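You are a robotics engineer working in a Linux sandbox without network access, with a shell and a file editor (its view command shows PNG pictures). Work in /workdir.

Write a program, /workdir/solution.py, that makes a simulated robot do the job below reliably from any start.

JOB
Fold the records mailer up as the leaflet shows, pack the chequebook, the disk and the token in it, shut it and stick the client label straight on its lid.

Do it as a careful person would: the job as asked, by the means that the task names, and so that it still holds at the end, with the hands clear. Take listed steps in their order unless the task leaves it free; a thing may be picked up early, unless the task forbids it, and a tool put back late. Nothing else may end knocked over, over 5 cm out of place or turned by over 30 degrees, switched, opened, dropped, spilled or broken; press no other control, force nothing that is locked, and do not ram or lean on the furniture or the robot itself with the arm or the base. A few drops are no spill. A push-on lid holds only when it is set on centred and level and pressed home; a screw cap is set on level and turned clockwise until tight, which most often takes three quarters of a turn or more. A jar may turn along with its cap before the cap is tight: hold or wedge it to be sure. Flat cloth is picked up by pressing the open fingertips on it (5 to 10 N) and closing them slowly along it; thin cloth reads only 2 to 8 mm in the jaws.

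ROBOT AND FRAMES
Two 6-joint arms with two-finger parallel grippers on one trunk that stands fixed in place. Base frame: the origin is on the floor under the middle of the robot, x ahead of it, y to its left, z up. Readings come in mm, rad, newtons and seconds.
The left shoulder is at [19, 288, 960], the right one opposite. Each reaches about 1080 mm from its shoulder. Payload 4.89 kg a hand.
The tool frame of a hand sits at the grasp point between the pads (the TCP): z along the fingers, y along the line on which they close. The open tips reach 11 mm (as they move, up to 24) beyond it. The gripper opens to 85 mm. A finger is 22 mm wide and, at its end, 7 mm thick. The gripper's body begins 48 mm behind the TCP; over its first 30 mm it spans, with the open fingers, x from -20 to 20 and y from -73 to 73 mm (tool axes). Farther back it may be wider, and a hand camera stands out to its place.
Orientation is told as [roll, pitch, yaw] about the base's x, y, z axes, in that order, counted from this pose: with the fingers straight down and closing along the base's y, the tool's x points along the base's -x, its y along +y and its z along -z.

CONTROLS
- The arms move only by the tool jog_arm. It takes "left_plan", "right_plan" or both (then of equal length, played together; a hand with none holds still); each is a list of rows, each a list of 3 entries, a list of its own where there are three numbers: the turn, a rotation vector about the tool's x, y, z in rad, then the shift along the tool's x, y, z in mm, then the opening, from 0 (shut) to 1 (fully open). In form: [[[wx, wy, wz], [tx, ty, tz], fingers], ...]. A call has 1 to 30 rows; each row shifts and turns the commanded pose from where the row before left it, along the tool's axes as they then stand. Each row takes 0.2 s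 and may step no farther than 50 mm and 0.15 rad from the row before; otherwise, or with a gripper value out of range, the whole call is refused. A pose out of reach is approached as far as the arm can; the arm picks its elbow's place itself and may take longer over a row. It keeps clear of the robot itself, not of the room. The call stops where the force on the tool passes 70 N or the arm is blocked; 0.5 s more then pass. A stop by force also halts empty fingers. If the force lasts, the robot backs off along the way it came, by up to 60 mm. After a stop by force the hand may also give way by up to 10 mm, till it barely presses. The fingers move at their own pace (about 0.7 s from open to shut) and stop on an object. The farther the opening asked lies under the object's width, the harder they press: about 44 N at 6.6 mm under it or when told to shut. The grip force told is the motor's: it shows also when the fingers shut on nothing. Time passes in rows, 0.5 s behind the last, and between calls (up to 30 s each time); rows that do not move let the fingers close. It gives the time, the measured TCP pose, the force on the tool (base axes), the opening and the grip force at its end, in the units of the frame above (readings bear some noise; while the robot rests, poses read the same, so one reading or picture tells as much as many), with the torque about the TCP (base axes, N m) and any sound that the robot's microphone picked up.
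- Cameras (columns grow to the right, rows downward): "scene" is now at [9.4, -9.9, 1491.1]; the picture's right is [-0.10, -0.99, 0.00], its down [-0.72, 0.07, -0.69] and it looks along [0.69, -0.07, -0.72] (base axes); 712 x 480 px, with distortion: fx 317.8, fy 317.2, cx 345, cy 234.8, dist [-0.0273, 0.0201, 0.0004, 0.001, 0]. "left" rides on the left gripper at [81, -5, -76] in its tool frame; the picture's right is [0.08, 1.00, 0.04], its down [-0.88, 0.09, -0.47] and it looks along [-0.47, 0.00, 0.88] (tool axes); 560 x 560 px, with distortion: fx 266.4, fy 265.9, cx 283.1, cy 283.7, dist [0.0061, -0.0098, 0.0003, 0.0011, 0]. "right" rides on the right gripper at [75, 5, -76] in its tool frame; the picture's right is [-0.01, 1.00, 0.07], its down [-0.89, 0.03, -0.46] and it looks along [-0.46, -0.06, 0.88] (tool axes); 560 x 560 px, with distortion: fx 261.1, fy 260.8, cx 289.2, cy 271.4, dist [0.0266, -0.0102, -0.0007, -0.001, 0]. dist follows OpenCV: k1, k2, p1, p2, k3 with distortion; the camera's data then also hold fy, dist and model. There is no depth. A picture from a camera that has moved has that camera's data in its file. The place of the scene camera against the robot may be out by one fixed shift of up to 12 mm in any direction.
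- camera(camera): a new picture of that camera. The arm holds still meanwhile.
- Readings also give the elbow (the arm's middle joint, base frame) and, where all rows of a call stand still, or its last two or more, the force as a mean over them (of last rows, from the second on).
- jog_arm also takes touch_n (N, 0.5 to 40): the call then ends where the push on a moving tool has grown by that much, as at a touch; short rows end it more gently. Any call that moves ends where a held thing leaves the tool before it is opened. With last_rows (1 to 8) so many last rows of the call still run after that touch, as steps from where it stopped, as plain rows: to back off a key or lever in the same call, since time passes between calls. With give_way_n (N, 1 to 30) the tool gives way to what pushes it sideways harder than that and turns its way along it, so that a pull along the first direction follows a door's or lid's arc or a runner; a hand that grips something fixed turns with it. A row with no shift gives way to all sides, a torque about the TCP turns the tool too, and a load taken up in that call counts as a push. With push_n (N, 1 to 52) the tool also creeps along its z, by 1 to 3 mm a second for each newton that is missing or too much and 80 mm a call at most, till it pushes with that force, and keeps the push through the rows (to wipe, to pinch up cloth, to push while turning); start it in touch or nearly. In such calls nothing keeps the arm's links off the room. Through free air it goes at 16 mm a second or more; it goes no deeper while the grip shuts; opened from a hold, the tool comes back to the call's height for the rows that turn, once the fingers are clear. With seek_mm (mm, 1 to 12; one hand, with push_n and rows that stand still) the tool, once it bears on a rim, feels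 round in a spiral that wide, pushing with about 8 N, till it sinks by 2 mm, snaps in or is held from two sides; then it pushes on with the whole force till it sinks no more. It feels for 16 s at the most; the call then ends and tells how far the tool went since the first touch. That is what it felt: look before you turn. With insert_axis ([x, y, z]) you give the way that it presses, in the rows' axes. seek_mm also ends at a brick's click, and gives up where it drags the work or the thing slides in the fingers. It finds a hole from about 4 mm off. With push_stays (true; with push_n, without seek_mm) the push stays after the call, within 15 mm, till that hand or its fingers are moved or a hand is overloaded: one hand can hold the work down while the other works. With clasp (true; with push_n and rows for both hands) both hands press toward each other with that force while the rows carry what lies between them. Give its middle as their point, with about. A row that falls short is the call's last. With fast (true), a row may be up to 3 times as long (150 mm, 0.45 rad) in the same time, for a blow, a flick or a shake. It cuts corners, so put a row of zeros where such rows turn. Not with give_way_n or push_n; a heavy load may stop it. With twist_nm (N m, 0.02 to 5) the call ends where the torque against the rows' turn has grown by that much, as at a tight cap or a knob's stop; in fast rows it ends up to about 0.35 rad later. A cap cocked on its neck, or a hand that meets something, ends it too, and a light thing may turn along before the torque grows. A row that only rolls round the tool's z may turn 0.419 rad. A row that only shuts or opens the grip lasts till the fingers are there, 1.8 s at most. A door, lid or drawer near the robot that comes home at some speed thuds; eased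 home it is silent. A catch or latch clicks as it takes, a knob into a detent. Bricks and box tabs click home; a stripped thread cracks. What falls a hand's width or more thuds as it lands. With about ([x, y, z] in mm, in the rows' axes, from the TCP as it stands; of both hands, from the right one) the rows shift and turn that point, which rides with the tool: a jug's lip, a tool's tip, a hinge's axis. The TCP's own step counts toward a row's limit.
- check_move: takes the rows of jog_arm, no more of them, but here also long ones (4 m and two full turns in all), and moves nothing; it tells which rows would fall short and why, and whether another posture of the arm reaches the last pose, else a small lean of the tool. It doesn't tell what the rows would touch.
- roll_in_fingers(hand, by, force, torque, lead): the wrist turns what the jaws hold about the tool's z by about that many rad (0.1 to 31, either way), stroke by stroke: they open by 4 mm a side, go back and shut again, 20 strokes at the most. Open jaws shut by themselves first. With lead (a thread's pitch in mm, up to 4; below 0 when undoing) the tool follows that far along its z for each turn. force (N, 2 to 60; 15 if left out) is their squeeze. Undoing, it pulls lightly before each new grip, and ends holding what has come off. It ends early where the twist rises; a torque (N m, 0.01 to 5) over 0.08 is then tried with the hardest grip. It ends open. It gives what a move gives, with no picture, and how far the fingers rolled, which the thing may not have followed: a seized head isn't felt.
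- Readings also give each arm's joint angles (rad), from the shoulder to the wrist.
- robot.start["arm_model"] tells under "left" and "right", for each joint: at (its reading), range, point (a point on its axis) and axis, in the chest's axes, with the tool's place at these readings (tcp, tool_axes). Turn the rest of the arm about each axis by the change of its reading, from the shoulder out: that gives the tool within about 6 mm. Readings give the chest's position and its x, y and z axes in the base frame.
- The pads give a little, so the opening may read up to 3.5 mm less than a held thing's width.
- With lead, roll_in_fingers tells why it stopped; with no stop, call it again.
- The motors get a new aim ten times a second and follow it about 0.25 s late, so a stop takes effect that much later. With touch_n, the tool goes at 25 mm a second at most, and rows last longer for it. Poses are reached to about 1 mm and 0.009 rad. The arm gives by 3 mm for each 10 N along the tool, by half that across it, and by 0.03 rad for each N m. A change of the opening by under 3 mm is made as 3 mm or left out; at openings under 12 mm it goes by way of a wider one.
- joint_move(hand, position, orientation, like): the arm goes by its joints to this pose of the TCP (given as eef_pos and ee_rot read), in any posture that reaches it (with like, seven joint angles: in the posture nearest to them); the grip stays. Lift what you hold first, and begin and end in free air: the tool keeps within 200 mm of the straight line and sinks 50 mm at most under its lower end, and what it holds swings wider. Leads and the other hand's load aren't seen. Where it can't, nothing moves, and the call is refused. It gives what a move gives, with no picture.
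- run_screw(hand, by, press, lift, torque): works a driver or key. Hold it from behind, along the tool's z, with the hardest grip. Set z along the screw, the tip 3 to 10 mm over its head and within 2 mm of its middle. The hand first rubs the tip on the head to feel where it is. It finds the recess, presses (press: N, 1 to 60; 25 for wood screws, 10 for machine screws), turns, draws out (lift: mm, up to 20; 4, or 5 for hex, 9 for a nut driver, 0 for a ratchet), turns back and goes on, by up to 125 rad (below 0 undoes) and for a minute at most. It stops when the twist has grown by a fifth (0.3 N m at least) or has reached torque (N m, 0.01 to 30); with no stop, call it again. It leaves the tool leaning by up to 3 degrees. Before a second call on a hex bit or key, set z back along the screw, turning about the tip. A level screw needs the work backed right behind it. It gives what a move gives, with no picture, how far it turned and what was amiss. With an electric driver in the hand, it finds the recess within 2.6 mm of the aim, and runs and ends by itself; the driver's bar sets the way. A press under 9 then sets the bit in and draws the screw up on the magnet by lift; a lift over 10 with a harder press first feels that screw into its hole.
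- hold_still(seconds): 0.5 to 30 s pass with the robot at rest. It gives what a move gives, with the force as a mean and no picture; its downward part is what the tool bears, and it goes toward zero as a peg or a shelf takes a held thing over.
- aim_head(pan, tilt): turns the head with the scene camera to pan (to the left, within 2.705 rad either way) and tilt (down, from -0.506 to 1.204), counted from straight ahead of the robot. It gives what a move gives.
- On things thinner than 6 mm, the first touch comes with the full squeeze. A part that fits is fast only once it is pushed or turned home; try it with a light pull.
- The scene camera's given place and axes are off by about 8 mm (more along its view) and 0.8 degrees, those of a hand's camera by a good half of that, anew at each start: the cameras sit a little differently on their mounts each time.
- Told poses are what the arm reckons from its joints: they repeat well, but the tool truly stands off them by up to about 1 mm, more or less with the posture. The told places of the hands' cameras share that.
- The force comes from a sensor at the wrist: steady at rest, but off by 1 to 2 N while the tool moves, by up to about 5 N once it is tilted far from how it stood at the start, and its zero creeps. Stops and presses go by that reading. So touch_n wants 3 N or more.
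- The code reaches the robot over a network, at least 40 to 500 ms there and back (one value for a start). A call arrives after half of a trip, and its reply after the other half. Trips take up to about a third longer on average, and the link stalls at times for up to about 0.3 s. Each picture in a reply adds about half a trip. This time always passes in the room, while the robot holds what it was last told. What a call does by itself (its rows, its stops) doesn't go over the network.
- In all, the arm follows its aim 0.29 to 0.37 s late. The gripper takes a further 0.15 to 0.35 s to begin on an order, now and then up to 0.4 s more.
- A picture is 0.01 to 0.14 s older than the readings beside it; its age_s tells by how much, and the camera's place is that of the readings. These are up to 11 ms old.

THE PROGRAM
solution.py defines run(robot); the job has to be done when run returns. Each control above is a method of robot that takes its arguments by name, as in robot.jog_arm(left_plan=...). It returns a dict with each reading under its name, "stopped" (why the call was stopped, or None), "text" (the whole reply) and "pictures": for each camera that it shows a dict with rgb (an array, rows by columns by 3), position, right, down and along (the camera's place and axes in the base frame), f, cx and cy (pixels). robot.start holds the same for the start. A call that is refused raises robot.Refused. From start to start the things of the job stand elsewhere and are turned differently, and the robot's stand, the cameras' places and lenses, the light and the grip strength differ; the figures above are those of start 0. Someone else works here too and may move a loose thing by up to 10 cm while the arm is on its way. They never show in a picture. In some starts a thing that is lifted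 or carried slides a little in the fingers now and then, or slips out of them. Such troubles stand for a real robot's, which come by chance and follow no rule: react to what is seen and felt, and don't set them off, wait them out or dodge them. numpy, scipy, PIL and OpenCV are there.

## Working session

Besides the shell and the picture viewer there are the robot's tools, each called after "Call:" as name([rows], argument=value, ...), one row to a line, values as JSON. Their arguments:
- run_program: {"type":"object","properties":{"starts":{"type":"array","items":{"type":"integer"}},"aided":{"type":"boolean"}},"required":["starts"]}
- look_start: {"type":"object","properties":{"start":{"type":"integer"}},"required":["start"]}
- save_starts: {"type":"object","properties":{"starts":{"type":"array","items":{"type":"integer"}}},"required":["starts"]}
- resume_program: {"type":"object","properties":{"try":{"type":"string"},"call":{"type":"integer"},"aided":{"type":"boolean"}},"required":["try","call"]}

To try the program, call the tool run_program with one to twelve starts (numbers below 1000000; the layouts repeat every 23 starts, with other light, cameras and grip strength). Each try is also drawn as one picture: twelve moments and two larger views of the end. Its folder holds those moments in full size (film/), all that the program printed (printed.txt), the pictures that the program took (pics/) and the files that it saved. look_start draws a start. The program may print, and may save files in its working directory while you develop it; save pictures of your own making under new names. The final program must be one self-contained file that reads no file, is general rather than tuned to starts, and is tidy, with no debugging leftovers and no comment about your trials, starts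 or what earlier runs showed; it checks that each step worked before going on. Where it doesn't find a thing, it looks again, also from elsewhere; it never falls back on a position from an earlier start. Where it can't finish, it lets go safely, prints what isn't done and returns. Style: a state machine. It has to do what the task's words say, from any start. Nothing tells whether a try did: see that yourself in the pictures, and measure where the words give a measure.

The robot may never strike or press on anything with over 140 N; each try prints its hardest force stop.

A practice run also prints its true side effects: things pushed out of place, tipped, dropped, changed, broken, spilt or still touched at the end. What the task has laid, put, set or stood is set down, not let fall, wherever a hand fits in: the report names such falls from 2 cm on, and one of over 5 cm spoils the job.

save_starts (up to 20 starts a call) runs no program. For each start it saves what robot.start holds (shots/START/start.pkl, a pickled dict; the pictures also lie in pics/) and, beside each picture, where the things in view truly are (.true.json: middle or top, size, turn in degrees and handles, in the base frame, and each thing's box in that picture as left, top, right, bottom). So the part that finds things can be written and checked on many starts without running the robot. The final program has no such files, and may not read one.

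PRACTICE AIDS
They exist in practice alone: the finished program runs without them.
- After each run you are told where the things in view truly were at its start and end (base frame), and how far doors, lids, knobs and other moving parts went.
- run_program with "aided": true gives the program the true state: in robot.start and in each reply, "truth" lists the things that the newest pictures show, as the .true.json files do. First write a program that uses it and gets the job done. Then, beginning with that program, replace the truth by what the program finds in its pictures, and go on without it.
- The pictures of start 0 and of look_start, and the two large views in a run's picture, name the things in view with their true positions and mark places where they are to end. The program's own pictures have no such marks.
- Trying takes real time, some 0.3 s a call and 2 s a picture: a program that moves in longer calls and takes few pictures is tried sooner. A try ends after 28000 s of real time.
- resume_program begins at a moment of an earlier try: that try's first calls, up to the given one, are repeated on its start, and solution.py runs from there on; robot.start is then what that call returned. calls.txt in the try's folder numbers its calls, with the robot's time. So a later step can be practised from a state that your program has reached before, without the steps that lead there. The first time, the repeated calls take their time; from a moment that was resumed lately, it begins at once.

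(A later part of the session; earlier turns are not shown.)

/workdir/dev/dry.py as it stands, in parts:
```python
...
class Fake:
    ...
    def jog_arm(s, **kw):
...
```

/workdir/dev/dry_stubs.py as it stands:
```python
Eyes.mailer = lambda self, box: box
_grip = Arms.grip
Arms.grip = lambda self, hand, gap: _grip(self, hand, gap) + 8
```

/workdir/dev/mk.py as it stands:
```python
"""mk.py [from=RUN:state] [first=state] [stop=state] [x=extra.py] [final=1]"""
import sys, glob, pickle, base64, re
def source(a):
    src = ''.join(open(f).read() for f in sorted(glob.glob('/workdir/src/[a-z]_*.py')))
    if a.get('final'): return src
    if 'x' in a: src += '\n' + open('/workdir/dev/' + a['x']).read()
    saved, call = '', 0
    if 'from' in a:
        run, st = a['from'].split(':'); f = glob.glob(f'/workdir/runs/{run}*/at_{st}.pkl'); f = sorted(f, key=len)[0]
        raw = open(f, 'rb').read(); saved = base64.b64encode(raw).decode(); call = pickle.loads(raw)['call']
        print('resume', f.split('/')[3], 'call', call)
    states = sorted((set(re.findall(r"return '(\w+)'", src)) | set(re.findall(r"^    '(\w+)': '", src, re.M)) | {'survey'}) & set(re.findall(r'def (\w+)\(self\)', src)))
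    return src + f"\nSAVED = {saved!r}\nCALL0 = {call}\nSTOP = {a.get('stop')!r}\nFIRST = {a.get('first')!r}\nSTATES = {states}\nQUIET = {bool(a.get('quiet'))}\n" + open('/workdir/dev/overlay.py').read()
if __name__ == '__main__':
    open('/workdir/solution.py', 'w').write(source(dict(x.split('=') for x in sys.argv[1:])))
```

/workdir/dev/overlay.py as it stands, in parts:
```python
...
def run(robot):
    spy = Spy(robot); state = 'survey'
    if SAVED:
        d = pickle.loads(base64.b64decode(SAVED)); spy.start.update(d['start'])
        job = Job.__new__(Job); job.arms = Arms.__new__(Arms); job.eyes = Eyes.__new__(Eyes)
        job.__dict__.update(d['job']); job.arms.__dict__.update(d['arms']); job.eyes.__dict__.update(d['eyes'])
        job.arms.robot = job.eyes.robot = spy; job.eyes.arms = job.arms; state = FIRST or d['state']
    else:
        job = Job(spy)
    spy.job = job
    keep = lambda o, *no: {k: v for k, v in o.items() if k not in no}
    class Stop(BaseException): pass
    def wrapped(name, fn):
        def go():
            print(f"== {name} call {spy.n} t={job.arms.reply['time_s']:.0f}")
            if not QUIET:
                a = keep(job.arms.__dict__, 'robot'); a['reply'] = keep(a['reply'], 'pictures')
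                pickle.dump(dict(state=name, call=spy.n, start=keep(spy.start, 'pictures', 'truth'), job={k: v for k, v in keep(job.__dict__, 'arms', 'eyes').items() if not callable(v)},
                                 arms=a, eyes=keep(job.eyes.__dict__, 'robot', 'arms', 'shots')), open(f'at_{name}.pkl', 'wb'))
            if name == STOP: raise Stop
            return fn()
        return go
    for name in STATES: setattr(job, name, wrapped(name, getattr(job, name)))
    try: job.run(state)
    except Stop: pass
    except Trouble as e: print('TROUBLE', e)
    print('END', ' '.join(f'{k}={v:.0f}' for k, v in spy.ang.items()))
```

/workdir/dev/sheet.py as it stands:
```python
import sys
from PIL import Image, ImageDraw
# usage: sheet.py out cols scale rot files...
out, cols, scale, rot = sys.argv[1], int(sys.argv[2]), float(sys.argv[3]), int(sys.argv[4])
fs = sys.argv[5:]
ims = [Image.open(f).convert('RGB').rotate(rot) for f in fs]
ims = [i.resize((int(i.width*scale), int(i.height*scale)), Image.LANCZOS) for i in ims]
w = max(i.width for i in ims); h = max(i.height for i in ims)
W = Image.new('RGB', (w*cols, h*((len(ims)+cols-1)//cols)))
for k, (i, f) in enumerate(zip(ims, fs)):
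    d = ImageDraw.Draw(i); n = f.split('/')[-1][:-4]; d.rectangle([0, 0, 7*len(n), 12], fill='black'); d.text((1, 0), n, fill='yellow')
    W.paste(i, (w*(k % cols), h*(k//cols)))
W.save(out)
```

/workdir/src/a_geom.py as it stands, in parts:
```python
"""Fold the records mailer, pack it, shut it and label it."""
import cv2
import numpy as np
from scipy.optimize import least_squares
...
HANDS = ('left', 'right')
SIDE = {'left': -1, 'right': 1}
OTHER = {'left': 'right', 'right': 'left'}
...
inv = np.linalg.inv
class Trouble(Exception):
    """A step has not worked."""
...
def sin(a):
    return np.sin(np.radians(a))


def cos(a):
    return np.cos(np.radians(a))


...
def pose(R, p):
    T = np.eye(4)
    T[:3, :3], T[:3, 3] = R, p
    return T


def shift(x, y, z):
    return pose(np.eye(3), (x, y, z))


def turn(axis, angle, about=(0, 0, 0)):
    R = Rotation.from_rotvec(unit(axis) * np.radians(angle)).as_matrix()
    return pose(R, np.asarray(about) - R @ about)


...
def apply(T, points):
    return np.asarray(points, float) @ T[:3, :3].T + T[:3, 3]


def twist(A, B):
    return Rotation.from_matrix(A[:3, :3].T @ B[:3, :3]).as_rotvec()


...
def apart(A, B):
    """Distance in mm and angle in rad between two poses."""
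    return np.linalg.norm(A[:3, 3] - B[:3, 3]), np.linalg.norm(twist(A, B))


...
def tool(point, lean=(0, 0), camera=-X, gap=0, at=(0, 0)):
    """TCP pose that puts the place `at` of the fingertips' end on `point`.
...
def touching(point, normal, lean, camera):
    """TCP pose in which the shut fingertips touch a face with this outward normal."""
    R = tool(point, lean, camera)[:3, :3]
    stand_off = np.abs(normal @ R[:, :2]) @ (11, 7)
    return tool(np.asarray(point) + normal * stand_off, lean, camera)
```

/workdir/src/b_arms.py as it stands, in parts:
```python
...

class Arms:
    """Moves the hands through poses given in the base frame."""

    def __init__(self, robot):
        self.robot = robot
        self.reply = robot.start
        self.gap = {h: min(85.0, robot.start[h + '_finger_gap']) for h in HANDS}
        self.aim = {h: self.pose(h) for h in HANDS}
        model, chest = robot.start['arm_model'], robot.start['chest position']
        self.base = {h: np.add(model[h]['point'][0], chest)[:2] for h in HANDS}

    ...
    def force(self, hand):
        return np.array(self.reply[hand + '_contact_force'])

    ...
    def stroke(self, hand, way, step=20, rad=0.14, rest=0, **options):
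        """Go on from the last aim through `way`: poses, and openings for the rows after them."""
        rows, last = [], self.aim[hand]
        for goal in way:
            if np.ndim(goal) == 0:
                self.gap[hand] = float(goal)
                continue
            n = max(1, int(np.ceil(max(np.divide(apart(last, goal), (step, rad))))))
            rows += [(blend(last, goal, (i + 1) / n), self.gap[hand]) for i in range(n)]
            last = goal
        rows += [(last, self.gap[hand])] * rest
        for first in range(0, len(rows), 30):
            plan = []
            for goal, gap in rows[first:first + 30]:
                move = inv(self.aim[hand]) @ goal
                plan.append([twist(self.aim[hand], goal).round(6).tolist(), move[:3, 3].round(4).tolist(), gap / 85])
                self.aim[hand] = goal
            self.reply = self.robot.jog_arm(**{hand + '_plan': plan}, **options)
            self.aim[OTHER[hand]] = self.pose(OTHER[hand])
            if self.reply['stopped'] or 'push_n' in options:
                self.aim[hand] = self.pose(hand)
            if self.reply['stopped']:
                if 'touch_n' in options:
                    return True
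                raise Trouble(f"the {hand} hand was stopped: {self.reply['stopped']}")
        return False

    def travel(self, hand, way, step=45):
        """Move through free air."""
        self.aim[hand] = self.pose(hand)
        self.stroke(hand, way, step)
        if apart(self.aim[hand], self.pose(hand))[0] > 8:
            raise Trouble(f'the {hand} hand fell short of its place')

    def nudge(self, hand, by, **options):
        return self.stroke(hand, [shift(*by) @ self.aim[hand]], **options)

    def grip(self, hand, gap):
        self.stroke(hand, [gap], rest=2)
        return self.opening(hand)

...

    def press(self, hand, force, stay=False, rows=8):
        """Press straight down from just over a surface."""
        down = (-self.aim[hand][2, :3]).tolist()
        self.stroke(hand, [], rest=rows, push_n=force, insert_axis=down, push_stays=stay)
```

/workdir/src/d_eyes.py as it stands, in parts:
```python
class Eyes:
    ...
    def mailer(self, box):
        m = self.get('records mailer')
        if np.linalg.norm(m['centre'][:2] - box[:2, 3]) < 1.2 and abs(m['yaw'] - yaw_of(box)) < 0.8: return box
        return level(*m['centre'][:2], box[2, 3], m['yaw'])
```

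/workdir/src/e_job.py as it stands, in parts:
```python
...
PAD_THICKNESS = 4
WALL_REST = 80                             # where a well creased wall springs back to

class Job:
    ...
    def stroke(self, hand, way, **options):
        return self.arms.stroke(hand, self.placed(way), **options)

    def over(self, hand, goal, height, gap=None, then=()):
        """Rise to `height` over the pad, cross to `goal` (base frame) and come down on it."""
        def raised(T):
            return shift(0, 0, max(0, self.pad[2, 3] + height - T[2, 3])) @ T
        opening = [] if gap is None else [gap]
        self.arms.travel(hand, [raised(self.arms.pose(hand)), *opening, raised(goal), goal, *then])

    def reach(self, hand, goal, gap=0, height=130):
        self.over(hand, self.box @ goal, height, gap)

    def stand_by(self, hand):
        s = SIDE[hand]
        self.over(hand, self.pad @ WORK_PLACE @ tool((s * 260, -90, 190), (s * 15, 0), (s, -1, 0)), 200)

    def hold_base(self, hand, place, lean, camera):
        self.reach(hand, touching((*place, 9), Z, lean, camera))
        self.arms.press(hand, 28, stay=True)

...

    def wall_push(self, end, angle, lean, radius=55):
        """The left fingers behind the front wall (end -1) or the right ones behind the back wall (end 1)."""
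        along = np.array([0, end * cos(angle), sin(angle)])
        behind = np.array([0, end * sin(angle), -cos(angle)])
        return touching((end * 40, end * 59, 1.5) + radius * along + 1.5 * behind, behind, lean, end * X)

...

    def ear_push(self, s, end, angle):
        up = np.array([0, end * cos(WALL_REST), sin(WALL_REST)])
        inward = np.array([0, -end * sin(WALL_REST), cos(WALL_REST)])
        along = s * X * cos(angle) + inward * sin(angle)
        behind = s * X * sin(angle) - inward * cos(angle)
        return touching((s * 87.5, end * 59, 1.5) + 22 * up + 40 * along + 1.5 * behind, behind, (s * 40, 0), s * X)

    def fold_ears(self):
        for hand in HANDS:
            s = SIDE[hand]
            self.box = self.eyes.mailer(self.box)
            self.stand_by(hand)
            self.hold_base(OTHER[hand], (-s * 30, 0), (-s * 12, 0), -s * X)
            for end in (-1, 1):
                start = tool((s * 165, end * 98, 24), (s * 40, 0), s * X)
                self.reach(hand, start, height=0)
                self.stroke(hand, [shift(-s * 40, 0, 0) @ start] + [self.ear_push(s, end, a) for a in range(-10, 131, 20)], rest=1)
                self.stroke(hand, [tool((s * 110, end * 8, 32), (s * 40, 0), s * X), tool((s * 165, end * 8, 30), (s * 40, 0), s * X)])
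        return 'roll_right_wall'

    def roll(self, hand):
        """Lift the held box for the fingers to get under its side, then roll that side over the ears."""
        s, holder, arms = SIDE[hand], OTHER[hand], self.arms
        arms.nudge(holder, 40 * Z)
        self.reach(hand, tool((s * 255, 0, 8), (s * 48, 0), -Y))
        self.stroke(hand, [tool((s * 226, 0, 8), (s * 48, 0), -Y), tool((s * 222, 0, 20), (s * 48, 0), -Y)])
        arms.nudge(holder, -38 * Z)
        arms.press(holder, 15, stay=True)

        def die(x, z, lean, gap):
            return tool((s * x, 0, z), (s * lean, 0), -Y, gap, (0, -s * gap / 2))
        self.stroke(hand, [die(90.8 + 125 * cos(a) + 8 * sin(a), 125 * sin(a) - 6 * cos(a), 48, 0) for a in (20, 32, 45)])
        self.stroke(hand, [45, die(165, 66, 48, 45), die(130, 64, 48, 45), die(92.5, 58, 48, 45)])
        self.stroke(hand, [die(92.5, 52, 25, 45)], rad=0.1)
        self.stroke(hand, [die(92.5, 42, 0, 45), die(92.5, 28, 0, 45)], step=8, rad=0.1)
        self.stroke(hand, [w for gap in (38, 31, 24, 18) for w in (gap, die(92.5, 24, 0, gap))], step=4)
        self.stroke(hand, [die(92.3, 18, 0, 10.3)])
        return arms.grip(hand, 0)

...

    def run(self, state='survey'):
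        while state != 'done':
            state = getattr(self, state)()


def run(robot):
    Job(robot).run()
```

Call:
run_program(starts=[0], aided=true)

```text
start 0: the program ran to its end; ended at 148 s after 55 calls; force stops 0; side effects: none; picture: runs/018_start0/film.png
truly, at the start (base frame, mm): records mailer middle [799.0, -316.0, 738.0], turned -46.0 degrees; chequebook middle [737.0, -42.0, 744.0], turned 91.0 degrees; records mailer inside top [802.0, -313.0, 740.0], turned -46.0 degrees; disk middle [522.0, -40.0, 743.0], turned 8.0 degrees; token middle [807.0, 28.0, 745.0], turned 142.0 degrees; client label middle [1080.0, -372.0, 807.0], turned -40.0 degrees; records mailer left front ear middle [654.0, -298.0, 738.0], turned to -0.0 degrees (shut 90.0, open 0.0); records mailer front wall middle [733.0, -380.0, 738.0], turned to 0.0 degrees (shut 90.0, open 0.0); records mailer left wall top middle [686.0, -198.0, 738.0], turned to -0.0 degrees (shut 90.0, open 0.0); records mailer left outer wall middle [712.0, -225.0, 738.0], turned to -0.0 degrees (shut 90.0, open 0.0); records mailer left inner wall middle [660.0, -172.0, 738.0], turned to -0.0 degrees (shut 90.0, open 0.0); records mailer right front ear middle [813.0, -461.0, 738.0], turned to -0.0 degrees (shut 90.0, open 0.0)
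truly, at the end (base frame, mm): records mailer middle [667.0, -109.0, 738.0], turned -88.0 degrees; chequebook middle [420.0, 73.0, 740.0], turned -176.0 degrees; records mailer inside top [671.0, -109.0, 740.0], turned -88.0 degrees; disk middle [359.0, -39.0, 740.0], turned 6.0 degrees; token middle [409.0, -120.0, 741.0], turned -175.0 degrees; client label middle [1081.0, -372.0, 807.0], turned -40.0 degrees; records mailer left wall top middle [660.0, 54.0, 738.0], turned to 0.0 degrees (shut 90.0, open 0.0); records mailer left inner wall middle [658.0, 91.0, 738.0], turned to 0.0 degrees (shut 90.0, open 0.0); records mailer left outer wall middle [662.0, 16.0, 738.0], turned to 0.0 degrees (shut 90.0, open 0.0); records mailer left front ear middle [619.0, -13.0, 776.0], turned to 65.8 degrees (shut 90.0, open 0.0); records mailer left back ear middle [713.0, -6.0, 778.0], turned to 59.8 degrees (shut 90.0, open 0.0); records mailer left lid wing middle [778.0, 1.0, 851.0], turned to 0.4 degrees (shut 90.0, open 0.0); records mailer front wall middle [600.0, -112.0, 772.0], turned to 76.5 degrees (shut 90.0, open 0.0); records mailer back wall middle [739.0, -106.0, 770.0], turned to 67.1 degrees (shut 90.0, open 0.0); records mailer lid middle [782.0, -104.0, 851.0], turned to -7.9 degrees (shut 90.0, open 0.0); records mailer right inner wall middle [676.0, -309.0, 738.0], turned to -0.0 degrees (shut 90.0, open 0.0)
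truly, parts that move: records mailer left front ear turns from 90 (shut) to 0 (open) degrees: -0 at the start, -24.9 to 128.4 on the way, 65.8 at the end; records mailer front wall turns from 90 (shut) to 0 (open) degrees: 0 at the start, 0 to 146.1 on the way, 76.5 at the end; records mailer left wall top turns from 90 (shut) to 0 (open) degrees: -0 at the start, -0 to -0 on the way, 0 at the end; records mailer left outer wall turns from 90 (shut) to 0 (open) degrees: -0 at the start, -0 to 2.1 on the way, 0 at the end; records mailer left inner wall turns from 90 (shut) to 0 (open) degrees: -0 at the start, -0 to -0 on the way, 0 at the end; records mailer right front ear turns from 90 (shut) to 0 (open) degrees: -0 at the start, -24.9 to 0.1 on the way, -9.4 at the end; records mailer left back ear turns from 90 (shut) to 0 (open) degrees: 0 at the start, -8.4 to 118.4 on the way, 59.8 at the end; records mailer left lid wing turns from 90 (shut) to 0 (open) degrees: 0 at the start, 0 to 6.8 on the way, 0.4 at the end
eft hand): the force on the tool changed 
18 set_down:3 L -413,-143,2 F0,0,0 g50.9 
19 clear_spa:7 L -764,211,254 F1,0,0 g50.9 
== fetch_blank call 19 t=45
20 fetch_bla:4 R -93,-0,14 F0,2,1 g55.2 
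21 fetch_bla:5 R -93,-1,8 F0,1,2 g55.2 right hand): the force on the tool changed
22 fetch_bla:6 R -93,-1,8 F-1,1,6 g55.2 
23 fetch_bla:7 R -93,-1,8 F3,-2,12 g36.8 
24 fetch_bla:11 R -94,-0,8 F2,1,4 g36.8 M(-1,-1,0 y0 t0) 
25 fetch_bla:13 R -94,-1,9 F0,0,-1 g36.8 M(-1,-1,1 y0 t0) 
26 fetch_bla:16 R -93,21,48 F-2,2,6 g36.8 M(-1,18,42 y0 t44) B=44 
27 fetch_bla:17 R -94,-1,8 F0,0,2 g36.8 M(-1,-2,1 y0 t0) B=15 
28 fetch_bla:16 R -93,-27,51 F2,-1,6 g36.8 M(-1,-24,46 y0 t49) F=49 
29 fetch_bla:17 R -94,-2,8 F0,-2,3 g36.8 M(-1,-2,1 y0 t0) F=22 
30 fetch_bla:18 R -94,-2,8 F1,-4,10 g36.8 M(-1,-1,0 y0 t0) 
31 fetch_bla:19 R -92,-2,11 F0,-1,0 g55.6 M(-1,-1,1 y0 t0) B=13 
32 stand_by:2 R 259,-90,194 F-1,0,0 g55.6 M(-1,0,14 y0 t13) 
== raise_back_wall call 32 t=77
33 hold_base:1 L -40,-30,15 F2,0,0 g0.0 M(0,-1,1 y0 t0) 
34 hold_base:2 L -39,-30,5 F-1,-5,28 g0.0 M(0,-1,0 y0 t0) 
35 raise_bac:3 R 94,255,13 F-1,0,0 g0.0 
36 raise_bac:4 R 54,77,177 F11,5,12 g0.0 M(-2,2,4 y3 t2) B=85 Lid=6 Tk=-19 LO=2 
37 raise_bac:10 R 39,72,71 F-1,4,2 g0.0 M(-6,6,0 y5 t0) B=95 Lid=2 LO=1 
38 raise_bac:12 R 41,24,42 F0,22,23 g0.0 M(-3,1,0 y3 t0) B=139 Lid=-25 RW=3 LBe=-8 RBe=-8 
39 raise_bac:13 R 169,94,39 F-2,1,1 g0.0 M(-2,1,0 y2 t0) B=67 RW=1 RBe=-1 
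40 raise_bac:14 R 199,-59,60 F-1,0,0 g0.0 LBe=-1 
== raise_front_wall call 40 t=102
41 raise_fro:2 L -40,-142,2 F0,0,14 g0.0 M(0,0,0 y0 t0) 
42 hold_base:1 R 45,24,14 F-1,1,1 g0.0 Lid=-8 
43 hold_base:2 R 45,24,5 F0,-8,27 g0.0 
44 raise_fro:6 L -39,-21,29 F2,-12,10 g0.0 M(-2,3,0 y-1 t0) F=146 B=65 LFe=-25 RFe=-25 
45 raise_fro:7 L -39,-100,39 F2,0,0 g0.0 M(-1,4,0 y-1 t0) F=76 LFe=-9 RFe=-9 
== fold_ears call 45 t=118
46 stand_by:2 L -257,-90,189 F1,0,0 g0.0 M(0,0,0 y0 t0) 
47 hold_base:1 R 31,-2,6 F0,-2,13 g0.0 
48 hold_base:2 R 31,-2,5 F0,-8,28 g0.0 
49 fold_ears:8 L -165,-98,24 F4,0,-1 g0.0 
50 fold_ears:9 L -71,-25,30 F2,1,0 g0.0 F=80 LFe=128 
51 fold_ears:10 L -165,-8,30 F3,0,-1 g0.0 F=77 LFe=66 
52 fold_ears:8 L -165,99,24 F4,-1,-1 g0.0 
53 fold_ears:9 L -72,27,29 F-6,0,-3 g0.0 M(3,5,0 y-4 t0) B=83 LW=7 LBe=118 
54 fold_ears:10 L -165,8,30 F4,0,-1 g0.0 B=67 LBe=60 
55 stand_by:2 R 267,-87,179 F-1,0,0 g0.0 M(0,0,0 y0 t0) LW=0 
TROUBLE the right hand fell short of its place
END B=67 F=77 Lid=-8 Tk=-19 LO=1 RW=1 LBe=60 RBe=-1 LFe=66 RFe=-9 LW=0
```

```bash
cd /workdir && python3 - <<'EOF'
s=open('src/b_arms.py').read()
s=s.replace('''        """Move through free air."""
''','''        """Move through free air."""
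        if hand in self.pressing:
            self.nudge(hand, 18 * Z)
''').replace('''        rows, last = [], self.aim[hand]
''','''        self.pressing.discard(hand)
        rows, last = [], self.aim[hand]
''').replace('''insert_axis=down, push_stays=stay)
''','''insert_axis=down, push_stays=True)
        self.pressing.add(hand)
''').replace("def press(self, hand, force, stay=False, rows=8)","def press(self, hand, force, rows=8)").replace('''        model, chest =''','''        self.pressing = set()
        model, chest =''').replace('"""Press straight down from just over a surface."""','"""Press straight down from just over a surface, till this hand is moved again."""')
open('src/b_arms.py','w').write(s)
s=open('src/e_job.py').read()
s=s.replace(", stay=True","")
a=s.index("    def wall_push"); b=s.index("    def ear_push")
s=s[:a]+'''    def wall_push(self, s, end, angle, lean, radius):
        """The fingers of side `s` behind the front (end -1) or the back wall (end 1) at this angle."""
        along = np.array([0, end * cos(angle), sin(angle)])
        behind = np.array([0, end * sin(angle), -cos(angle)])
        return touching((s * 30, end * 59, 1.5) + radius * along + 1.5 * behind, behind, (s * 20, lean), s * X)

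    def raise_back_wall(self):
        self.box = self.eyes.mailer(self.box)
        hand = min(HANDS, key=lambda h: np.linalg.norm(apply(self.box, (SIDE[h] * 250, 280, 0))[:2] - self.arms.base[h]))
        s = SIDE[hand]

        def finger(x, y, z, out, back):
            return tool((s * x, y, z), (s * out, back), s * X)
        self.hold_base(OTHER[hand], (-s * 25, -38), (-s * 15, -40), -s * X)
        self.reach(hand, finger(100, 268, 28, 48, 0))
        self.stroke(hand, [finger(70, 268, 28, 48, 0), finger(70, 262, 65, 50, 0), finger(70, 238, 110, 50, 10),
                           finger(70, 208, 145, 50, 20), finger(70, 165, 178, 48, 28), finger(68, 112, 195, 42, 32),
                           finger(55, 80, 190, 25, 32)])
        self.stroke(hand, [finger(35, 80, 120, 20, 32), finger(30, 74, 70, 20, 32)])
        arc = [self.wall_push(s, 1, a, np.interp(a, (90, 150), (32, 10)), 54) for a in range(90, 161, 14)]
        self.stroke(hand, arc, rest=2)
        self.stroke(hand, arc[::-1] + [finger(70, 95, 40, 35, 35), finger(170, 95, 40, 40, 25)])
        self.stand_by(hand)
        return 'raise_front_wall'

    def raise_front_wall(self):
        self.box = self.eyes.mailer(self.box)
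        self.reach('left', tool((-30, -142, 9), (-20, -45), -X), height=70)
        self.hold_base('right', (40, 24), (18, 10), -Y)
        arc = [self.wall_push(-1, -1, a, np.interp(a, (70, 150), (-45, -10)), np.interp(a, (20, 90), (60, 54)))
               for a in range(22, 163, 14)]
        self.stroke('left', arc, rest=2)
        self.stroke('left', arc[:3:-1] + [tool((-30, -100, 45), (-20, -35), -X)])
        return 'fold_ears'

'''+s[b:]
s=s.replace('''    def hold_base(self, hand, place, lean, camera):
        self.reach(hand, touching((*place, 9), Z, lean, camera))
        self.arms.press(hand, 28)''','''    def hold_base(self, hand, place, lean, camera, gap=0):
        self.reach(hand, touching((*place, 7), Z, lean, camera), gap)
        self.arms.press(hand, 32)''').replace("(-s * 30, 0), (-s * 12, 0), -s * X)","(-s * 20, 0), (0, 0), -Y, 50)")
open('src/e_job.py','w').write(s)
s=open('dev/overlay.py').read()
s=s.replace("        job.arms.robot =","        job.arms.__dict__.setdefault('pressing', set())\n        job.arms.robot =")
open('dev/overlay.py','w').write(s)
EOF
python3 dev/dry.py; python3 dev/mk.py from=018:raise_back_wall
```

```text
5 TROUBLE ik; 1 TROUBLE ik; 19 TROUBLE ik; 20 TROUBLE ik; 
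stretch left raise_back_wall:12 3 starts; worst 0.22@6 0.25@3 0.3@0
near raise_front_wall:2 9 starts; worst 73@22 79@7 147@0
IKFAIL left pick:3<clear_space:4 4 starts; worst -187@1 -94@19 -90@20
near clear_space:7 2 starts; worst 97@22 130@7
near hold_base:1<raise_front_wall:3 2 starts; worst 100@22 101@7
near roll:14<roll_right_wall:7 2 starts; worst 141@22 147@7
near roll:15<roll_right_wall:7 2 starts; worst 142@22 148@7
near stand_by:2<roll_left_wall:2 2 starts; worst 120@22 127@7
near roll:14<roll_left_wall:4 2 starts; worst 123@22 130@7
near roll:15<roll_left_wall:4 2 starts; worst 124@22 131@7
near roll:16<roll_left_wall:4 2 starts; worst 137@22 144@7
near stand_by:2<roll_left_wall:6 2 starts; worst 137@22 144@7
stretch left pick:3<clear_space:4 1 starts; worst 0.29@20
resume 018_start0 call 32
```

Call:
resume_program(try="018_start0", call=32, aided=true)

```text
start 0: the program ran to its end; ended at 149 s after 25 calls; force stops 0; side effects: none; picture: runs/019_start0/film.png
truly, at the start (base frame, mm): records mailer middle [799.0, -316.0, 738.0], turned -46.0 degrees; chequebook middle [737.0, -42.0, 744.0], turned 91.0 degrees; records mailer inside top [802.0, -313.0, 740.0], turned -46.0 degrees; disk middle [522.0, -40.0, 743.0], turned 8.0 degrees; token middle [807.0, 28.0, 745.0], turned 142.0 degrees; client label middle [1080.0, -372.0, 807.0], turned -40.0 degrees; records mailer left front ear middle [654.0, -298.0, 738.0], turned to -0.0 degrees (shut 90.0, open 0.0); records mailer front wall middle [733.0, -380.0, 738.0], turned to 0.0 degrees (shut 90.0, open 0.0); records mailer left wall top middle [686.0, -198.0, 738.0], turned to -0.0 degrees (shut 90.0, open 0.0); records mailer left outer wall middle [712.0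, -225.0, 738.0], turned to -0.0 degrees (shut 90.0, open 0.0); records mailer left inner wall middle [660.0, -172.0, 738.0], turned to -0.0 degrees (shut 90.0, open 0.0); records mailer right front ear middle [813.0, -461.0, 738.0], turned to -0.0 degrees (shut 90.0, open 0.0)
truly, at the end (base frame, mm): records mailer middle [665.0, -117.0, 738.0], turned -85.0 degrees; chequebook middle [420.0, 73.0, 740.0], turned -176.0 degrees; records mailer inside top [669.0, -117.0, 740.0], turned -85.0 degrees; disk middle [359.0, -39.0, 740.0], turned 6.0 degrees; token middle [409.0, -120.0, 741.0], turned -175.0 degrees; client label middle [1081.0, -372.0, 807.0], turned -40.0 degrees; records mailer left inner wall middle [648.0, 83.0, 738.0], turned to 0.0 degrees (shut 90.0, open 0.0); records mailer left wall top middle [651.0, 46.0, 738.0], turned to 0.0 degrees (shut 90.0, open 0.0); records mailer front wall middle [599.0, -123.0, 772.0], turned to 78.1 degrees (shut 90.0, open 0.0); records mailer left outer wall middle [655.0, 8.0, 738.0], turned to 0.0 degrees (shut 90.0, open 0.0); records mailer back wall middle [736.0, -111.0, 771.0], turned to 69.3 degrees (shut 90.0, open 0.0); records mailer left back ear middle [706.0, -12.0, 777.0], turned to 59.2 degrees (shut 90.0, open 0.0); records mailer left front ear middle [613.0, -20.0, 776.0], turned to 59.5 degrees (shut 90.0, open 0.0); records mailer right outer wall middle [676.0, -242.0, 738.0], turned to 0.2 degrees (shut 90.0, open 0.0); records mailer right front ear middle [598.0, -234.0, 768.0], turned to -25.6 degrees (shut 90.0, open 0.0); records mailer right back ear middle [748.0, -224.0, 768.0], turned to -7.4 degrees (shut 90.0, open 0.0)
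truly, parts that move: records mailer left front ear turns from 90 (shut) to 0 (open) degrees: -0 at the start, -46.4 to 117.6 on the way, 59.5 at the end; records mailer front wall turns from 90 (shut) to 0 (open) degrees: 0 at the start, 0 to 152.4 on the way, 78.1 at the end; records mailer left wall top turns from 90 (shut) to 0 (open) degrees: -0 at the start, -0 to -0 on the way, 0 at the end; records mailer left outer wall turns from 90 (shut) to 0 (open) degrees: -0 at the start, -0 to 0.7 on the way, 0 at the end; records mailer left inner wall turns from 90 (shut) to 0 (open) degrees: -0 at the start, -0 to -0 on the way, 0 at the end; records mailer right front ear turns from 90 (shut) to 0 (open) degrees: -0 at the start, -46.4 to 0.1 on the way, -25.6 at the end; records mailer left back ear turns from 90 (shut) to 0 (open) degrees: 0 at the start, -21.1 to 114 on the way, 59.2 at the end; records mailer left lid wing turns from 90 (shut) to 0 (open) degrees: 0 at the start, 0 to 1.5 on the way, 1.3 at the end
== raise_back_wall call 32 t=77
33 hold_base:1 R 24,-39,14 F2,-3,0 g0.0 M(0,-1,1 y0 t0) F=21 B=13 
34 hold_base:2 R 24,-39,7 F2,-6,32 g0.0 M(0,-1,0 y0 t0) F=19 
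35 raise_bac:8 L -100,268,28 F4,1,-1 g0.0 
36 raise_bac:9 L -55,81,190 F2,1,-1 g0.0 B=80 Lid=9 Tk=2 
37 raise_bac:12 L -30,75,70 F2,2,0 g0.0 B=84 Lid=7 
38 raise_bac:14 L -30,20,35 F3,17,14 g0.0 B=145 Lid=-20 LBe=-21 RBe=-21 
39 raise_bac:15 L -170,96,40 F3,1,-1 g0.0 B=69 LW=2 LBe=-7 
40 stand_by:2 L -259,-90,190 F1,1,0 g0.0 Lid=-5 RBe=-7 
== raise_front_wall call 40 t=104
41 raise_fro:2 L -30,-142,10 F3,0,0 g0.0 
42 hold_base:1 R 24,-39,11 F2,-3,-1 g0.0 
43 hold_base:1 R 40,25,11 F-1,1,0 g0.0 
44 hold_base:2 R 40,24,5 F-1,-10,34 g0.0 
45 raise_fro:6 L -29,-13,29 F3,-13,11 g0.0 M(-1,3,0 y-1 t0) F=152 B=68 LFe=-46 RFe=-46 
46 raise_fro:7 L -31,-99,45 F3,0,0 g0.0 F=79 LFe=-26 RFe=-26 
== fold_ears call 46 t=122
47 stand_by:2 L -255,-97,191 F2,-1,-1 g0.0 M(0,0,0 y0 t0) 
48 hold_base:1 R 41,22,9 F-1,1,0 g0.0 
49 hold_base:1 R 20,-0,10 F0,0,0 g50.4 
50 hold_base:2 R 19,-0,4 F1,-11,32 g51.6 
51 fold_ears:8 L -164,-98,24 F3,0,-1 g0.0 
52 fold_ears:9 L -71,-25,30 F2,0,-1 g0.0 M(9,5,0 y1 t0) B=66 LFe=118 
53 fold_ears:10 L -165,-8,30 F4,0,-1 g0.0 F=78 LFe=60 
54 fold_ears:8 L -165,98,24 F4,-1,-1 g0.0 
55 fold_ears:9 L -71,24,29 F3,0,-1 g0.0 B=75 LBe=114 
56 fold_ears:10 L -165,8,29 F4,0,-2 g0.0 B=70 LBe=59 
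57 stand_by:2 R 11,-6,6 F0,1,0 g49.6 M(-2,-1,0 y0 t0) right hand): the held thing left the tool;
TROUBLE the right hand was stopped: stopped in row 1 (right hand): the held thing left the tool; the commanded pose is now the measured one
END F=78 B=70 Lid=-5 Tk=2 LBe=59 RBe=-7 LW=2 LFe=60 RFe=-26
```

```bash
cd /workdir && python3 - <<'EOF'
s=open('src/b_arms.py').read()
a=s.index("        for first in range(0, len(rows), 30):"); b=s.index("    def travel")
s=s[:a]+'''        while rows:
            plan = []
            for goal, gap in rows[:30]:
                move = inv(self.aim[hand]) @ goal
                plan.append([twist(self.aim[hand], goal).round(6).tolist(), move[:3, 3].round(4).tolist(), gap / 85])
                self.aim[hand] = goal
            self.reply = self.robot.jog_arm(**{hand + '_plan': plan}, **options)
            stop = self.reply['stopped']
            self.aim[OTHER[hand]] = self.pose(OTHER[hand])
            if stop or 'push_n' in options:
                self.aim[hand] = self.pose(hand)
            if not stop:
                rows = rows[30:]
            elif 'left the tool' in stop and hand not in self.carrying:
                left_over = [w for goal, gap in rows[int(re.search(r'row (\\d+)', stop)[1]) - 1:] for w in (gap, goal)]
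                return self.stroke(hand, left_over, 49, 0.149, **options)
            elif 'left the tool' in stop:
                self.carrying.discard(hand)
                raise Trouble(f'the {hand} hand lost what it held')
            elif 'touch_n' in options:
                return True
            else:
                raise Trouble(stop)
        return False

'''+s[b:]
a=s.index("    def press")
s=s[:a]+'''    def press(self, hand, force):
        """Press straight down from just over a surface, till this hand is moved again."""
        options = dict(push_n=force, insert_axis=(-self.aim[hand][2, :3]).tolist(), push_stays=True)
        unloaded = self.force(hand)
        self.stroke(hand, [], rest=8, **options)
        drag = (self.force(hand) - unloaded) * (1, 1, 0)
        if np.linalg.norm(drag) > 3:
            self.nudge(hand, drag / ARM_STIFFNESS, step=2, rest=3, **options)
        self.pressing.add(hand)


'''
s=s.replace("self.pressing = set()","self.pressing, self.carrying = set(), set()").replace("self.nudge(hand, 18 * Z)","self.nudge(hand, 22 * Z)")
s=s.replace("class Arms:","ARM_STIFFNESS = 2.5        # N for each mm that a hand is held off its aim\n\n\nclass Arms:")
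s=s.replace('''        self.aim[hand] = self.pose(hand)
        self.stroke(hand, way, step)
''','''        self.aim[hand] = self.pose(hand)
        self.stroke(hand, way, step)
        if apart(self.aim[hand], self.pose(hand))[0] > 2:
            goal, self.aim[hand] = self.aim[hand], self.pose(hand)
            self.stroke(hand, [goal], step)
''')
open('src/b_arms.py','w').write(s)
s=open('src/a_geom.py').read().replace("import cv2\n","import re\n\nimport cv2\n"); open('src/a_geom.py','w').write(s)
s=open('src/e_job.py').read()
s=s.replace("start = tool((s * 165, end * 98, 24)","start = tool((s * 165, end * (112 if end < 0 else 100), 24)").replace("for a in range(-10, 131, 20)]","for a in range(-20, 141, 20)]")
s=s.replace('''        opening = [] if gap''','''        opening = [] if gap''')
open('src/e_job.py','w').write(s)
s=open('dev/overlay.py').read()
s=s.replace("setdefault('pressing', set())","setdefault('pressing', set()); job.arms.__dict__.setdefault('carrying', set())")
open('dev/overlay.py','w').write(s)
EOF
python3 dev/mk.py from=019:fold_ears
```

```text
resume 019_start0 call 46
```

Call:
resume_program(try="019_start0", call=46, aided=true)

```text
start 0: the program ran to its end; ended at 260 s after 63 calls; force stops 0; side effects: records right inner is still touched; picture: runs/020_start0/film.png
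truly, at the start (base frame, mm): records mailer middle [799.0, -316.0, 738.0], turned -46.0 degrees; chequebook middle [737.0, -42.0, 744.0], turned 91.0 degrees; records mailer inside top [802.0, -313.0, 740.0], turned -46.0 degrees; disk middle [522.0, -40.0, 743.0], turned 8.0 degrees; token middle [807.0, 28.0, 745.0], turned 142.0 degrees; client label middle [1080.0, -372.0, 807.0], turned -40.0 degrees; records mailer left front ear middle [654.0, -298.0, 738.0], turned to -0.0 degrees (shut 90.0, open 0.0); records mailer front wall middle [733.0, -380.0, 738.0], turned to 0.0 degrees (shut 90.0, open 0.0); records mailer left wall top middle [686.0, -198.0, 738.0], turned to -0.0 degrees (shut 90.0, open 0.0); records mailer left outer wall middle [712.0, -225.0, 738.0], turned to -0.0 degrees (shut 90.0, open 0.0); records mailer left inner wall middle [660.0, -172.0, 738.0], turned to -0.0 degrees (shut 90.0, open 0.0); records mailer right front ear middle [813.0, -461.0, 738.0], turned to -0.0 degrees (shut 90.0, open 0.0)
truly, at the end (base frame, mm): records mailer middle [666.0, -62.0, 738.0], turned -86.0 degrees; chequebook middle [420.0, 73.0, 740.0], turned -176.0 degrees; records mailer inside top [670.0, -62.0, 740.0], turned -86.0 degrees; disk middle [359.0, -39.0, 740.0], turned 6.0 degrees; token middle [409.0, -120.0, 741.0], turned -175.0 degrees; client label middle [1081.0, -372.0, 807.0], turned -40.0 degrees; records mailer right wall top middle [675.0, -198.0, 795.0], turned to 34.9 degrees (shut 90.0, open 0.0); records mailer right inner wall middle [673.0, -166.0, 810.0], turned to 74.0 degrees (shut 90.0, open 0.0); records mailer right outer wall middle [673.0, -175.0, 765.0], turned to 49.9 degrees (shut 90.0, open 0.0);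 records mailer right front ear middle [631.0, -158.0, 776.0], turned to 76.7 degrees (shut 90.0, open 0.0); records mailer right lid wing middle [791.0, -160.0, 850.0], turned to 5.4 degrees (shut 90.0, open 0.0); records mailer back wall middle [741.0, -58.0, 769.0], turned to 63.6 degrees (shut 90.0, open 0.0); records mailer front wall middle [600.0, -67.0, 772.0], turned to 77.7 degrees (shut 90.0, open 0.0); records mailer lid middle [787.0, -55.0, 849.0], turned to -6.1 degrees (shut 90.0, open 0.0); blue desk pad middle [865.0, -247.0, 735.0], turned -40.0 degrees; records mailer left front ear middle [619.0, 31.0, 776.0], turned to 69.9 degrees (shut 90.0, open 0.0)
truly, parts that move: records mailer left front ear turns from 90 (shut) to 0 (open) degrees: -0 at the start, -46.4 to 137.5 on the way, 69.9 at the end; records mailer front wall turns from 90 (shut) to 0 (open) degrees: 0 at the start, 0 to 152.4 on the way, 77.7 at the end; records mailer left wall top turns from 90 (shut) to 0 (open) degrees: -0 at the start, -0 to 0.2 on the way, 0.1 at the end; records mailer left outer wall turns from 90 (shut) to 0 (open) degrees: -0 at the start, -0 to 0.5 on the way, -0 at the end; records mailer left inner wall turns from 90 (shut) to 0 (open) degrees: -0 at the start, -0 to 0.3 on the way, 0.2 at the end; records mailer right front ear turns from 90 (shut) to 0 (open) degrees: -0 at the start, -46.4 to 136.4 on the way, 76.7 at the end; records mailer right inner wall turns from 90 (shut) to 0 (open) degrees: 0 at the start, 0 to 109.4 on the way, 74 at the end; records mailer right wall top turns from 90 (shut) to 0 (open) degrees: 0 at the start, 0 to 52.9 on the way, 34.9 at the end
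,-6,7 F0,-1,0 g49.6 M(0,-1,0 y-1 t0) left hand): the held thing left the tool; 
72 roll_righ:4 L -18,-0,24 F0,-1,0 g49.6 
73 roll_righ:4 L -48,-65,36 F2,-1,0 g29.5 
74 roll_righ:5 L -48,-65,35 F2,0,0 g2.9 M(0,0,1 y0 t0) F=80 B=69 
75 roll_righ:6 L -48,-61,36 F3,0,-1 g2.9 M(0,0,1 y0 t1) F=86 
76 roll:3 L -48,-61,75 F1,0,-1 g2.9 M(0,-4,21 y0 t20) F=67 B=63 
77 roll:4 R 255,-0,9 F-1,-1,0 g0.0 
78 roll:5 R 227,2,23 F15,3,1 g0.0 M(-7,-5,21 y-1 t18) F=70 RO=2 RT=7 RI=8 
79 roll:6 L -47,-60,39 F1,0,0 g2.9 M(1,1,3 y0 t2) F=85 RO=10 RI=6 
80 roll:7 L -47,-60,35 F1,-3,14 g3.1 M(1,1,0 y0 t0) F=87 B=61 
81 roll:7 L -47,-60,35 F2,1,13 g2.9 
82 roll:11 R 185,-0,84 F0,-1,-2 g0.0 RFe=81 RO=39 RT=9 RI=8 
83 roll:12 R 78,0,76 F3,1,1 g45.6 RW=6 RFe=90 RBe=94 RO=90 RT=42 RI=13 
84 roll:13 R 73,0,65 F4,-4,7 g47.5 M(0,1,0 y0 t0) B=60 RBe=97 RT=53 RI=39 
85 roll:14 R 73,1,43 F9,-8,29 g52.0 RBe=90 RT=22 RI=108 
86 roll:15 R 73,1,42 F-24,-4,28 g52.0 RO=89 RI=109 
87 roll:16 R 77,1,33 F-28,-1,20 g56.4 M(5,2,0 y0 t0) B=61 
88 roll:17 R 84,1,29 F-8,-2,16 g45.6 RT=23 RI=106 
== roll_left_wall call 88 t=220
89 roll_left:1 L -47,-62,26 F2,-1,-1 g24.8 M(5,2,3 y0 t2) F=84 RI=109 
90 stand_by:2 L -257,-103,191 F2,-1,0 g24.8 M(5,2,3 y0 t1) 
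91 stand_by:2 L -257,-100,190 F1,0,-1 g24.8 
92 roll:3 R 83,-1,61 F0,0,1 g25.9 M(-26,-4,0 y-1 t0) F=78 B=60 RFe=84 RBe=77 RO=69 RT=29 RI=72 right hand): the held thing left the tool;
93 roll:3 R 80,-0,67 F0,0,-1 g25.9 M(-38,-3,0 y-1 t0) RFe=81 RBe=73 RO=62 RT=28 RI=64 
94 roll:4 L -254,1,8 F4,1,-2 g0.0 M(-40,-2,0 y-2 t0) RBe=71 RO=59 
95 roll:5 L -222,0,20 F4,-1,-1 g0.0 M(-41,-2,0 y-2 t0) RFe=80 right hand): the held thing left the tool;
96 roll:5 L -222,0,20 F4,-1,-1 g0.0 
97 roll:6 R 81,1,54 F2,-1,4 g25.9 M(-47,-1,0 y-2 t0) RFe=78 RBe=67 RO=52 RT=31 RI=75 right hand): the held thing left the tool;
98 roll:6 R 82,2,52 F12,-10,50 g25.9 M(-47,-1,2 y-1 t1) 
99 roll:7 R 81,2,53 F4,0,15 g25.9 M(-47,-1,0 y-1 t0) 
100 roll:7 R 78,4,53 F5,-4,14 g25.9 M(-50,1,0 y-1 t0) 
101 roll:11 L -185,-0,84 F4,0,-2 g0.0 
102 roll:12 L -78,0,74 F4,0,-1 g45.1 B=62 
103 roll:13 L -72,0,62 F2,-1,-1 g45.1 M(-51,1,0 y-1 t0) RO=51 RT=33 
104 roll:14 L -69,0,28 F0,-1,0 g45.1 
105 roll:15 L -84,1,24 F0,-1,0 g17.6 
106 roll:16 L -87,0,18 F0,0,0 g17.6 
107 roll:17 L -87,-0,19 F0,0,0 g0.0 RT=34 
108 roll_left:5 L -87,1,18 F0,0,0 g24.8 B=63 
109 stand_by:2 L -263,-103,190 F2,-1,0 g24.8 M(-52,2,0 y-1 t0) RO=50 
END F=78 B=63 Lid=-5 RFe=78 LBe=63 RBe=67 LFe=70 LW=10 RW=6 RO=50 RT=34 RI=75
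```

```bash
cd /workdir && sed -n 1,28p runs/020_start0/printed.txt | cut -c1-130; python3 dev/sheet.py tmp/a.png 2 1 0 $(ls runs/020_start0/film/*.png | sed -n '9,10p'); python3 -c "
from PIL import Image; a=Image.open('tmp/a.png'); b=Image.open('runs/020_start0/film.png').crop((0,600,1280,1000)); W=Image.new('RGB',(max(a.width,1280),a.height+400)); W.paste(a,(0,0)); W.paste(b,(0,a.height)); W.save('tmp/a.png')"
```

```text
== fold_ears call 46 t=122
47 stand_by:2 L -255,-96,191 F2,0,-1 g0.0 M(0,0,0 y0 t0) F=79 B=68 Lid=-5 RFe=-26 LBe=-7 RBe=-7 
48 hold_base:1 R 41,22,12 F-1,1,-1 g0.0 
49 hold_base:1 R 20,0,10 F0,0,0 g50.4 LFe=-26 
50 hold_base:2 R 20,0,4 F0,-8,31 g51.1 
51 hold_base:2 R 20,0,4 F0,0,32 g51.1 
52 fold_ears:8 L -164,-113,25 F3,0,0 g0.0 
53 fold_ears:9 L -64,-29,30 F3,1,0 g0.0 LFe=138 
54 fold_ears:10 L -165,-8,30 F4,0,-1 g0.0 F=78 LFe=70 
55 fold_ears:8 L -165,100,24 F4,-1,-1 g0.0 LW=1 
56 fold_ears:9 L -66,30,28 F-4,0,-2 g0.0 M(3,4,0 y-3 t0) B=74 LW=28 LBe=125 
57 fold_ears:10 L -165,8,30 F4,0,-1 g0.0 B=70 LBe=63 
58 stand_by:2 R 18,-6,10 F0,1,0 g49.2 M(0,-1,0 y0 t0) right hand): the held thing left the tool;
59 stand_by:2 R 19,-1,25 F0,0,0 g49.2 
60 stand_by:2 R 266,-78,192 F-1,0,0 g49.2 LW=10 
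61 hold_base:1 L -20,-0,11 F1,0,0 g49.6 
62 hold_base:2 L -19,0,3 F-2,-9,33 g52.4 
63 hold_base:2 L -20,0,3 F0,2,31 g52.0 
64 fold_ears:8 R 165,-113,24 F0,-1,0 g0.0 
65 fold_ears:9 R 64,-30,29 F0,0,0 g0.0 RFe=136 
66 fold_ears:10 R 165,-8,29 F-1,-1,0 g0.0 RFe=73 
67 fold_ears:8 R 165,100,24 F-1,-1,-1 g0.0 
68 fold_ears:9 R 68,30,29 F13,0,-2 g0.0 M(-4,3,0 y4 t0) B=82 RW=13 RBe=123 
69 fold_ears:10 R 166,8,30 F-1,-1,0 g0.0 B=70 RBe=63 
== roll_right_wall call 69 t=181
70 stand_by:2 R 265,-79,189 F-1,0,0 g0.0 
71 roll_righ:4 L -18,-6,7 F0,-1,0 g49.6 M(0,-1,0 y-1 t0) left hand): the held thing left the tool; 
72 roll_righ:4 L -18,-0,24 F0,-1,0 g49.6 
```

View /workdir/tmp/a.png

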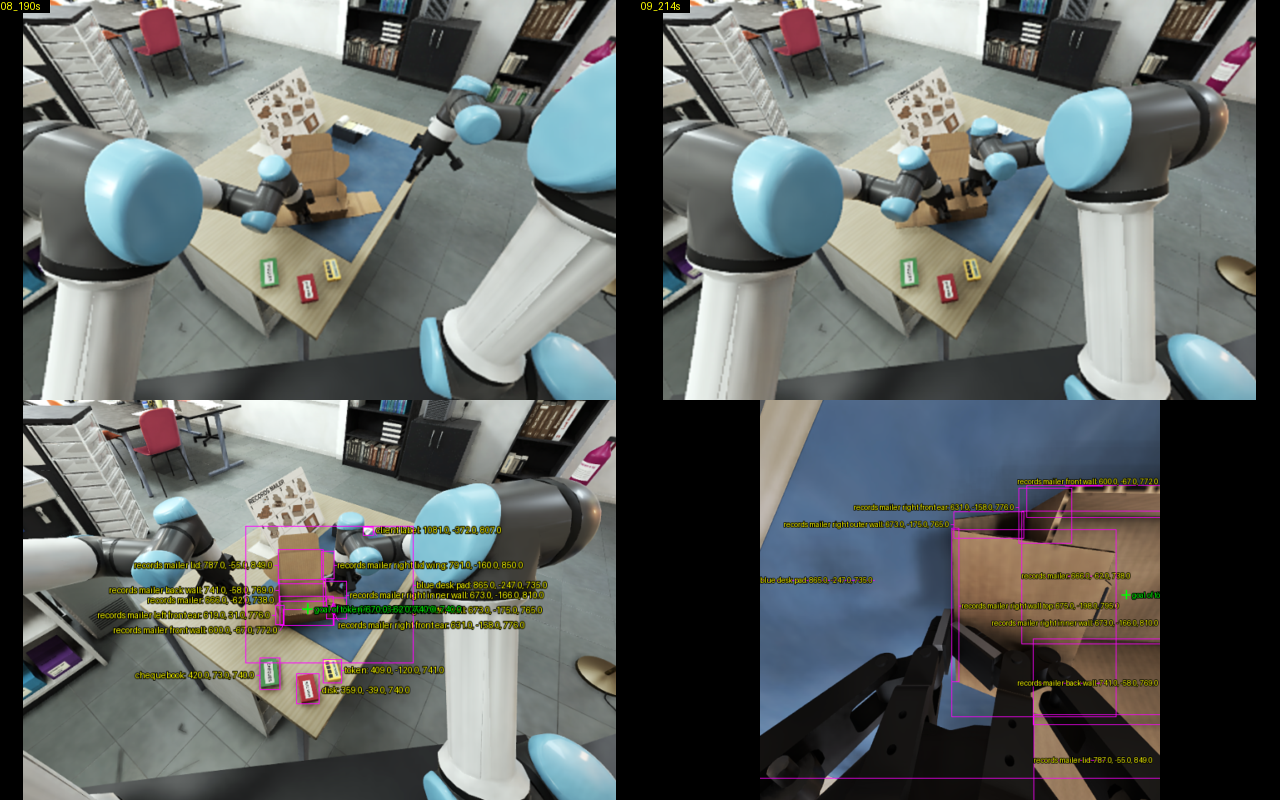

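```bash
cd /workdir && python3 - <<'EOF'
s=open('src/e_job.py').read()
s=s.replace("WALL_REST = 80 ","WALL_REST = 76 ")
s=s.replace("        return touching((s * 87.5, end * 59, 1.5) + 22 * up + 40 * along + 1.5 * behind, behind, (s * 40, 0), s * X)",
"""        lean = (s * 42, np.interp(angle, (20, 110), (0, -22)) if end > 0 else 0)
        return touching((s * 87.5, end * 59, 1.5) + 22 * up + 40 * along + 1.5 * behind, behind, lean, s * X)""")
s=s.replace("self.stroke(hand, [tool((s * 110, end * 8, 32), (s * 40, 0), s * X), tool(","self.stroke(hand, [self.ear_push(s, end, 110), self.ear_push(s, end, 80), tool(")
a=s.index("    def roll(self"); b=s.index("    def run(self")
s=s[:a]+'''    def die(self, s, x, z, lean, gap):
        """Jaws across a side wall, the outer fingertip's inner edge at x, z."""
        return tool((s * x, 0, z), (s * lean, 0), -Y, gap, (0, -s * gap / 2))

    def lay_over(self, hand, lifted):
        """Lift the held box for the fingers to get under its side, and lay that side over the ears."""
        s, holder, arms = SIDE[hand], OTHER[hand], self.arms
        held = arms.aim[holder]
        arms.stroke(holder, [self.box @ lifted @ inv(self.box) @ held])
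        self.reach(hand, self.die(s, 255, 9, 48, 0))
        self.stroke(hand, [self.die(s, 226, 9, 48, 0), self.die(s, 222, 20, 48, 0)])
        arms.stroke(holder, [shift(0, 0, 2) @ held])
        arms.press(holder, 15)
        self.stroke(hand, [self.die(s, 90.8 + 125 * cos(a) + 8 * sin(a), 125 * sin(a) - 6 * cos(a), 48, 0) for a in (20, 32, 45)])
        self.stroke(hand, [45] + [self.die(s, x, z, 48, 45) for x, z in ((165, 66), (130, 64), (93.5, 58))])
        self.stroke(hand, [self.die(s, 93.5, 54, 25, 45)], rad=0.1)

    def tuck_in(self, hand):
        s = SIDE[hand]
        self.stroke(hand, [self.die(s, 93, 42, 0, 45)], step=8, rad=0.1)
        self.stroke(hand, [self.die(s, 93, 30, 0, 45)], step=8, rad=0.1)
        for gap in (38, 31, 24, 18):
            self.stroke(hand, [gap, self.die(s, 92.5, 28, 0, gap)], step=4)
        self.stroke(hand, [self.die(s, 92.3, 22, 0, 10.3)])
        return self.arms.grip(hand, 0)

    def roll_right_wall(self):
        self.stand_by('right')
        self.box = self.eyes.mailer(self.box)
        hinge = (0, -59, 1.5)
        self.reach('left', turn(X, 90 - WALL_REST, hinge) @ tool((-48, -59, 36), (-20, 0), -X, 3), 30)
        self.arms.grip('left', 0)
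        self.lay_over('right', shift(0, 0, 48) @ turn(X, 9, hinge))
        return 'lock_right_wall'

    def lock_right_wall(self):
        arms = self.arms
        arms.nudge('left', 6 * Z)
        arms.grip('left', 25)
        self.reach('left', tool((-99, 0, 74), (-10, 0), -X, 85), 85, height=105)
        arms.press('left', 20)
        self.stroke('left', [w for gap in range(79, 36, -6) for w in (gap, inv(self.box) @ arms.aim['left'], inv(self.box) @ arms.aim['left'])], rest=3, push_n=20, push_stays=True,
                    insert_axis=(-arms.aim['left'][2, :3]).tolist())
        arms.press('left', 28)
        self.tuck_in('right')
        return 'roll_left_wall'

    def roll_left_wall(self):
        self.stand_by('left')
        self.box = self.eyes.mailer(self.box)
        self.lay_over('left', shift(0, 0, 45))
        self.tuck_in('left')
        self.arms.grip('left', 25)
        self.stand_by('left')
        return 'fold_lid'

    def fold_lid(self):
        return 'done'

'''+s[b:]
open('src/e_job.py','w').write(s)
EOF
python3 dev/mk.py from=019:fold_ears stop=roll_left_wall
```

```text
resume 019_start0 call 46
```

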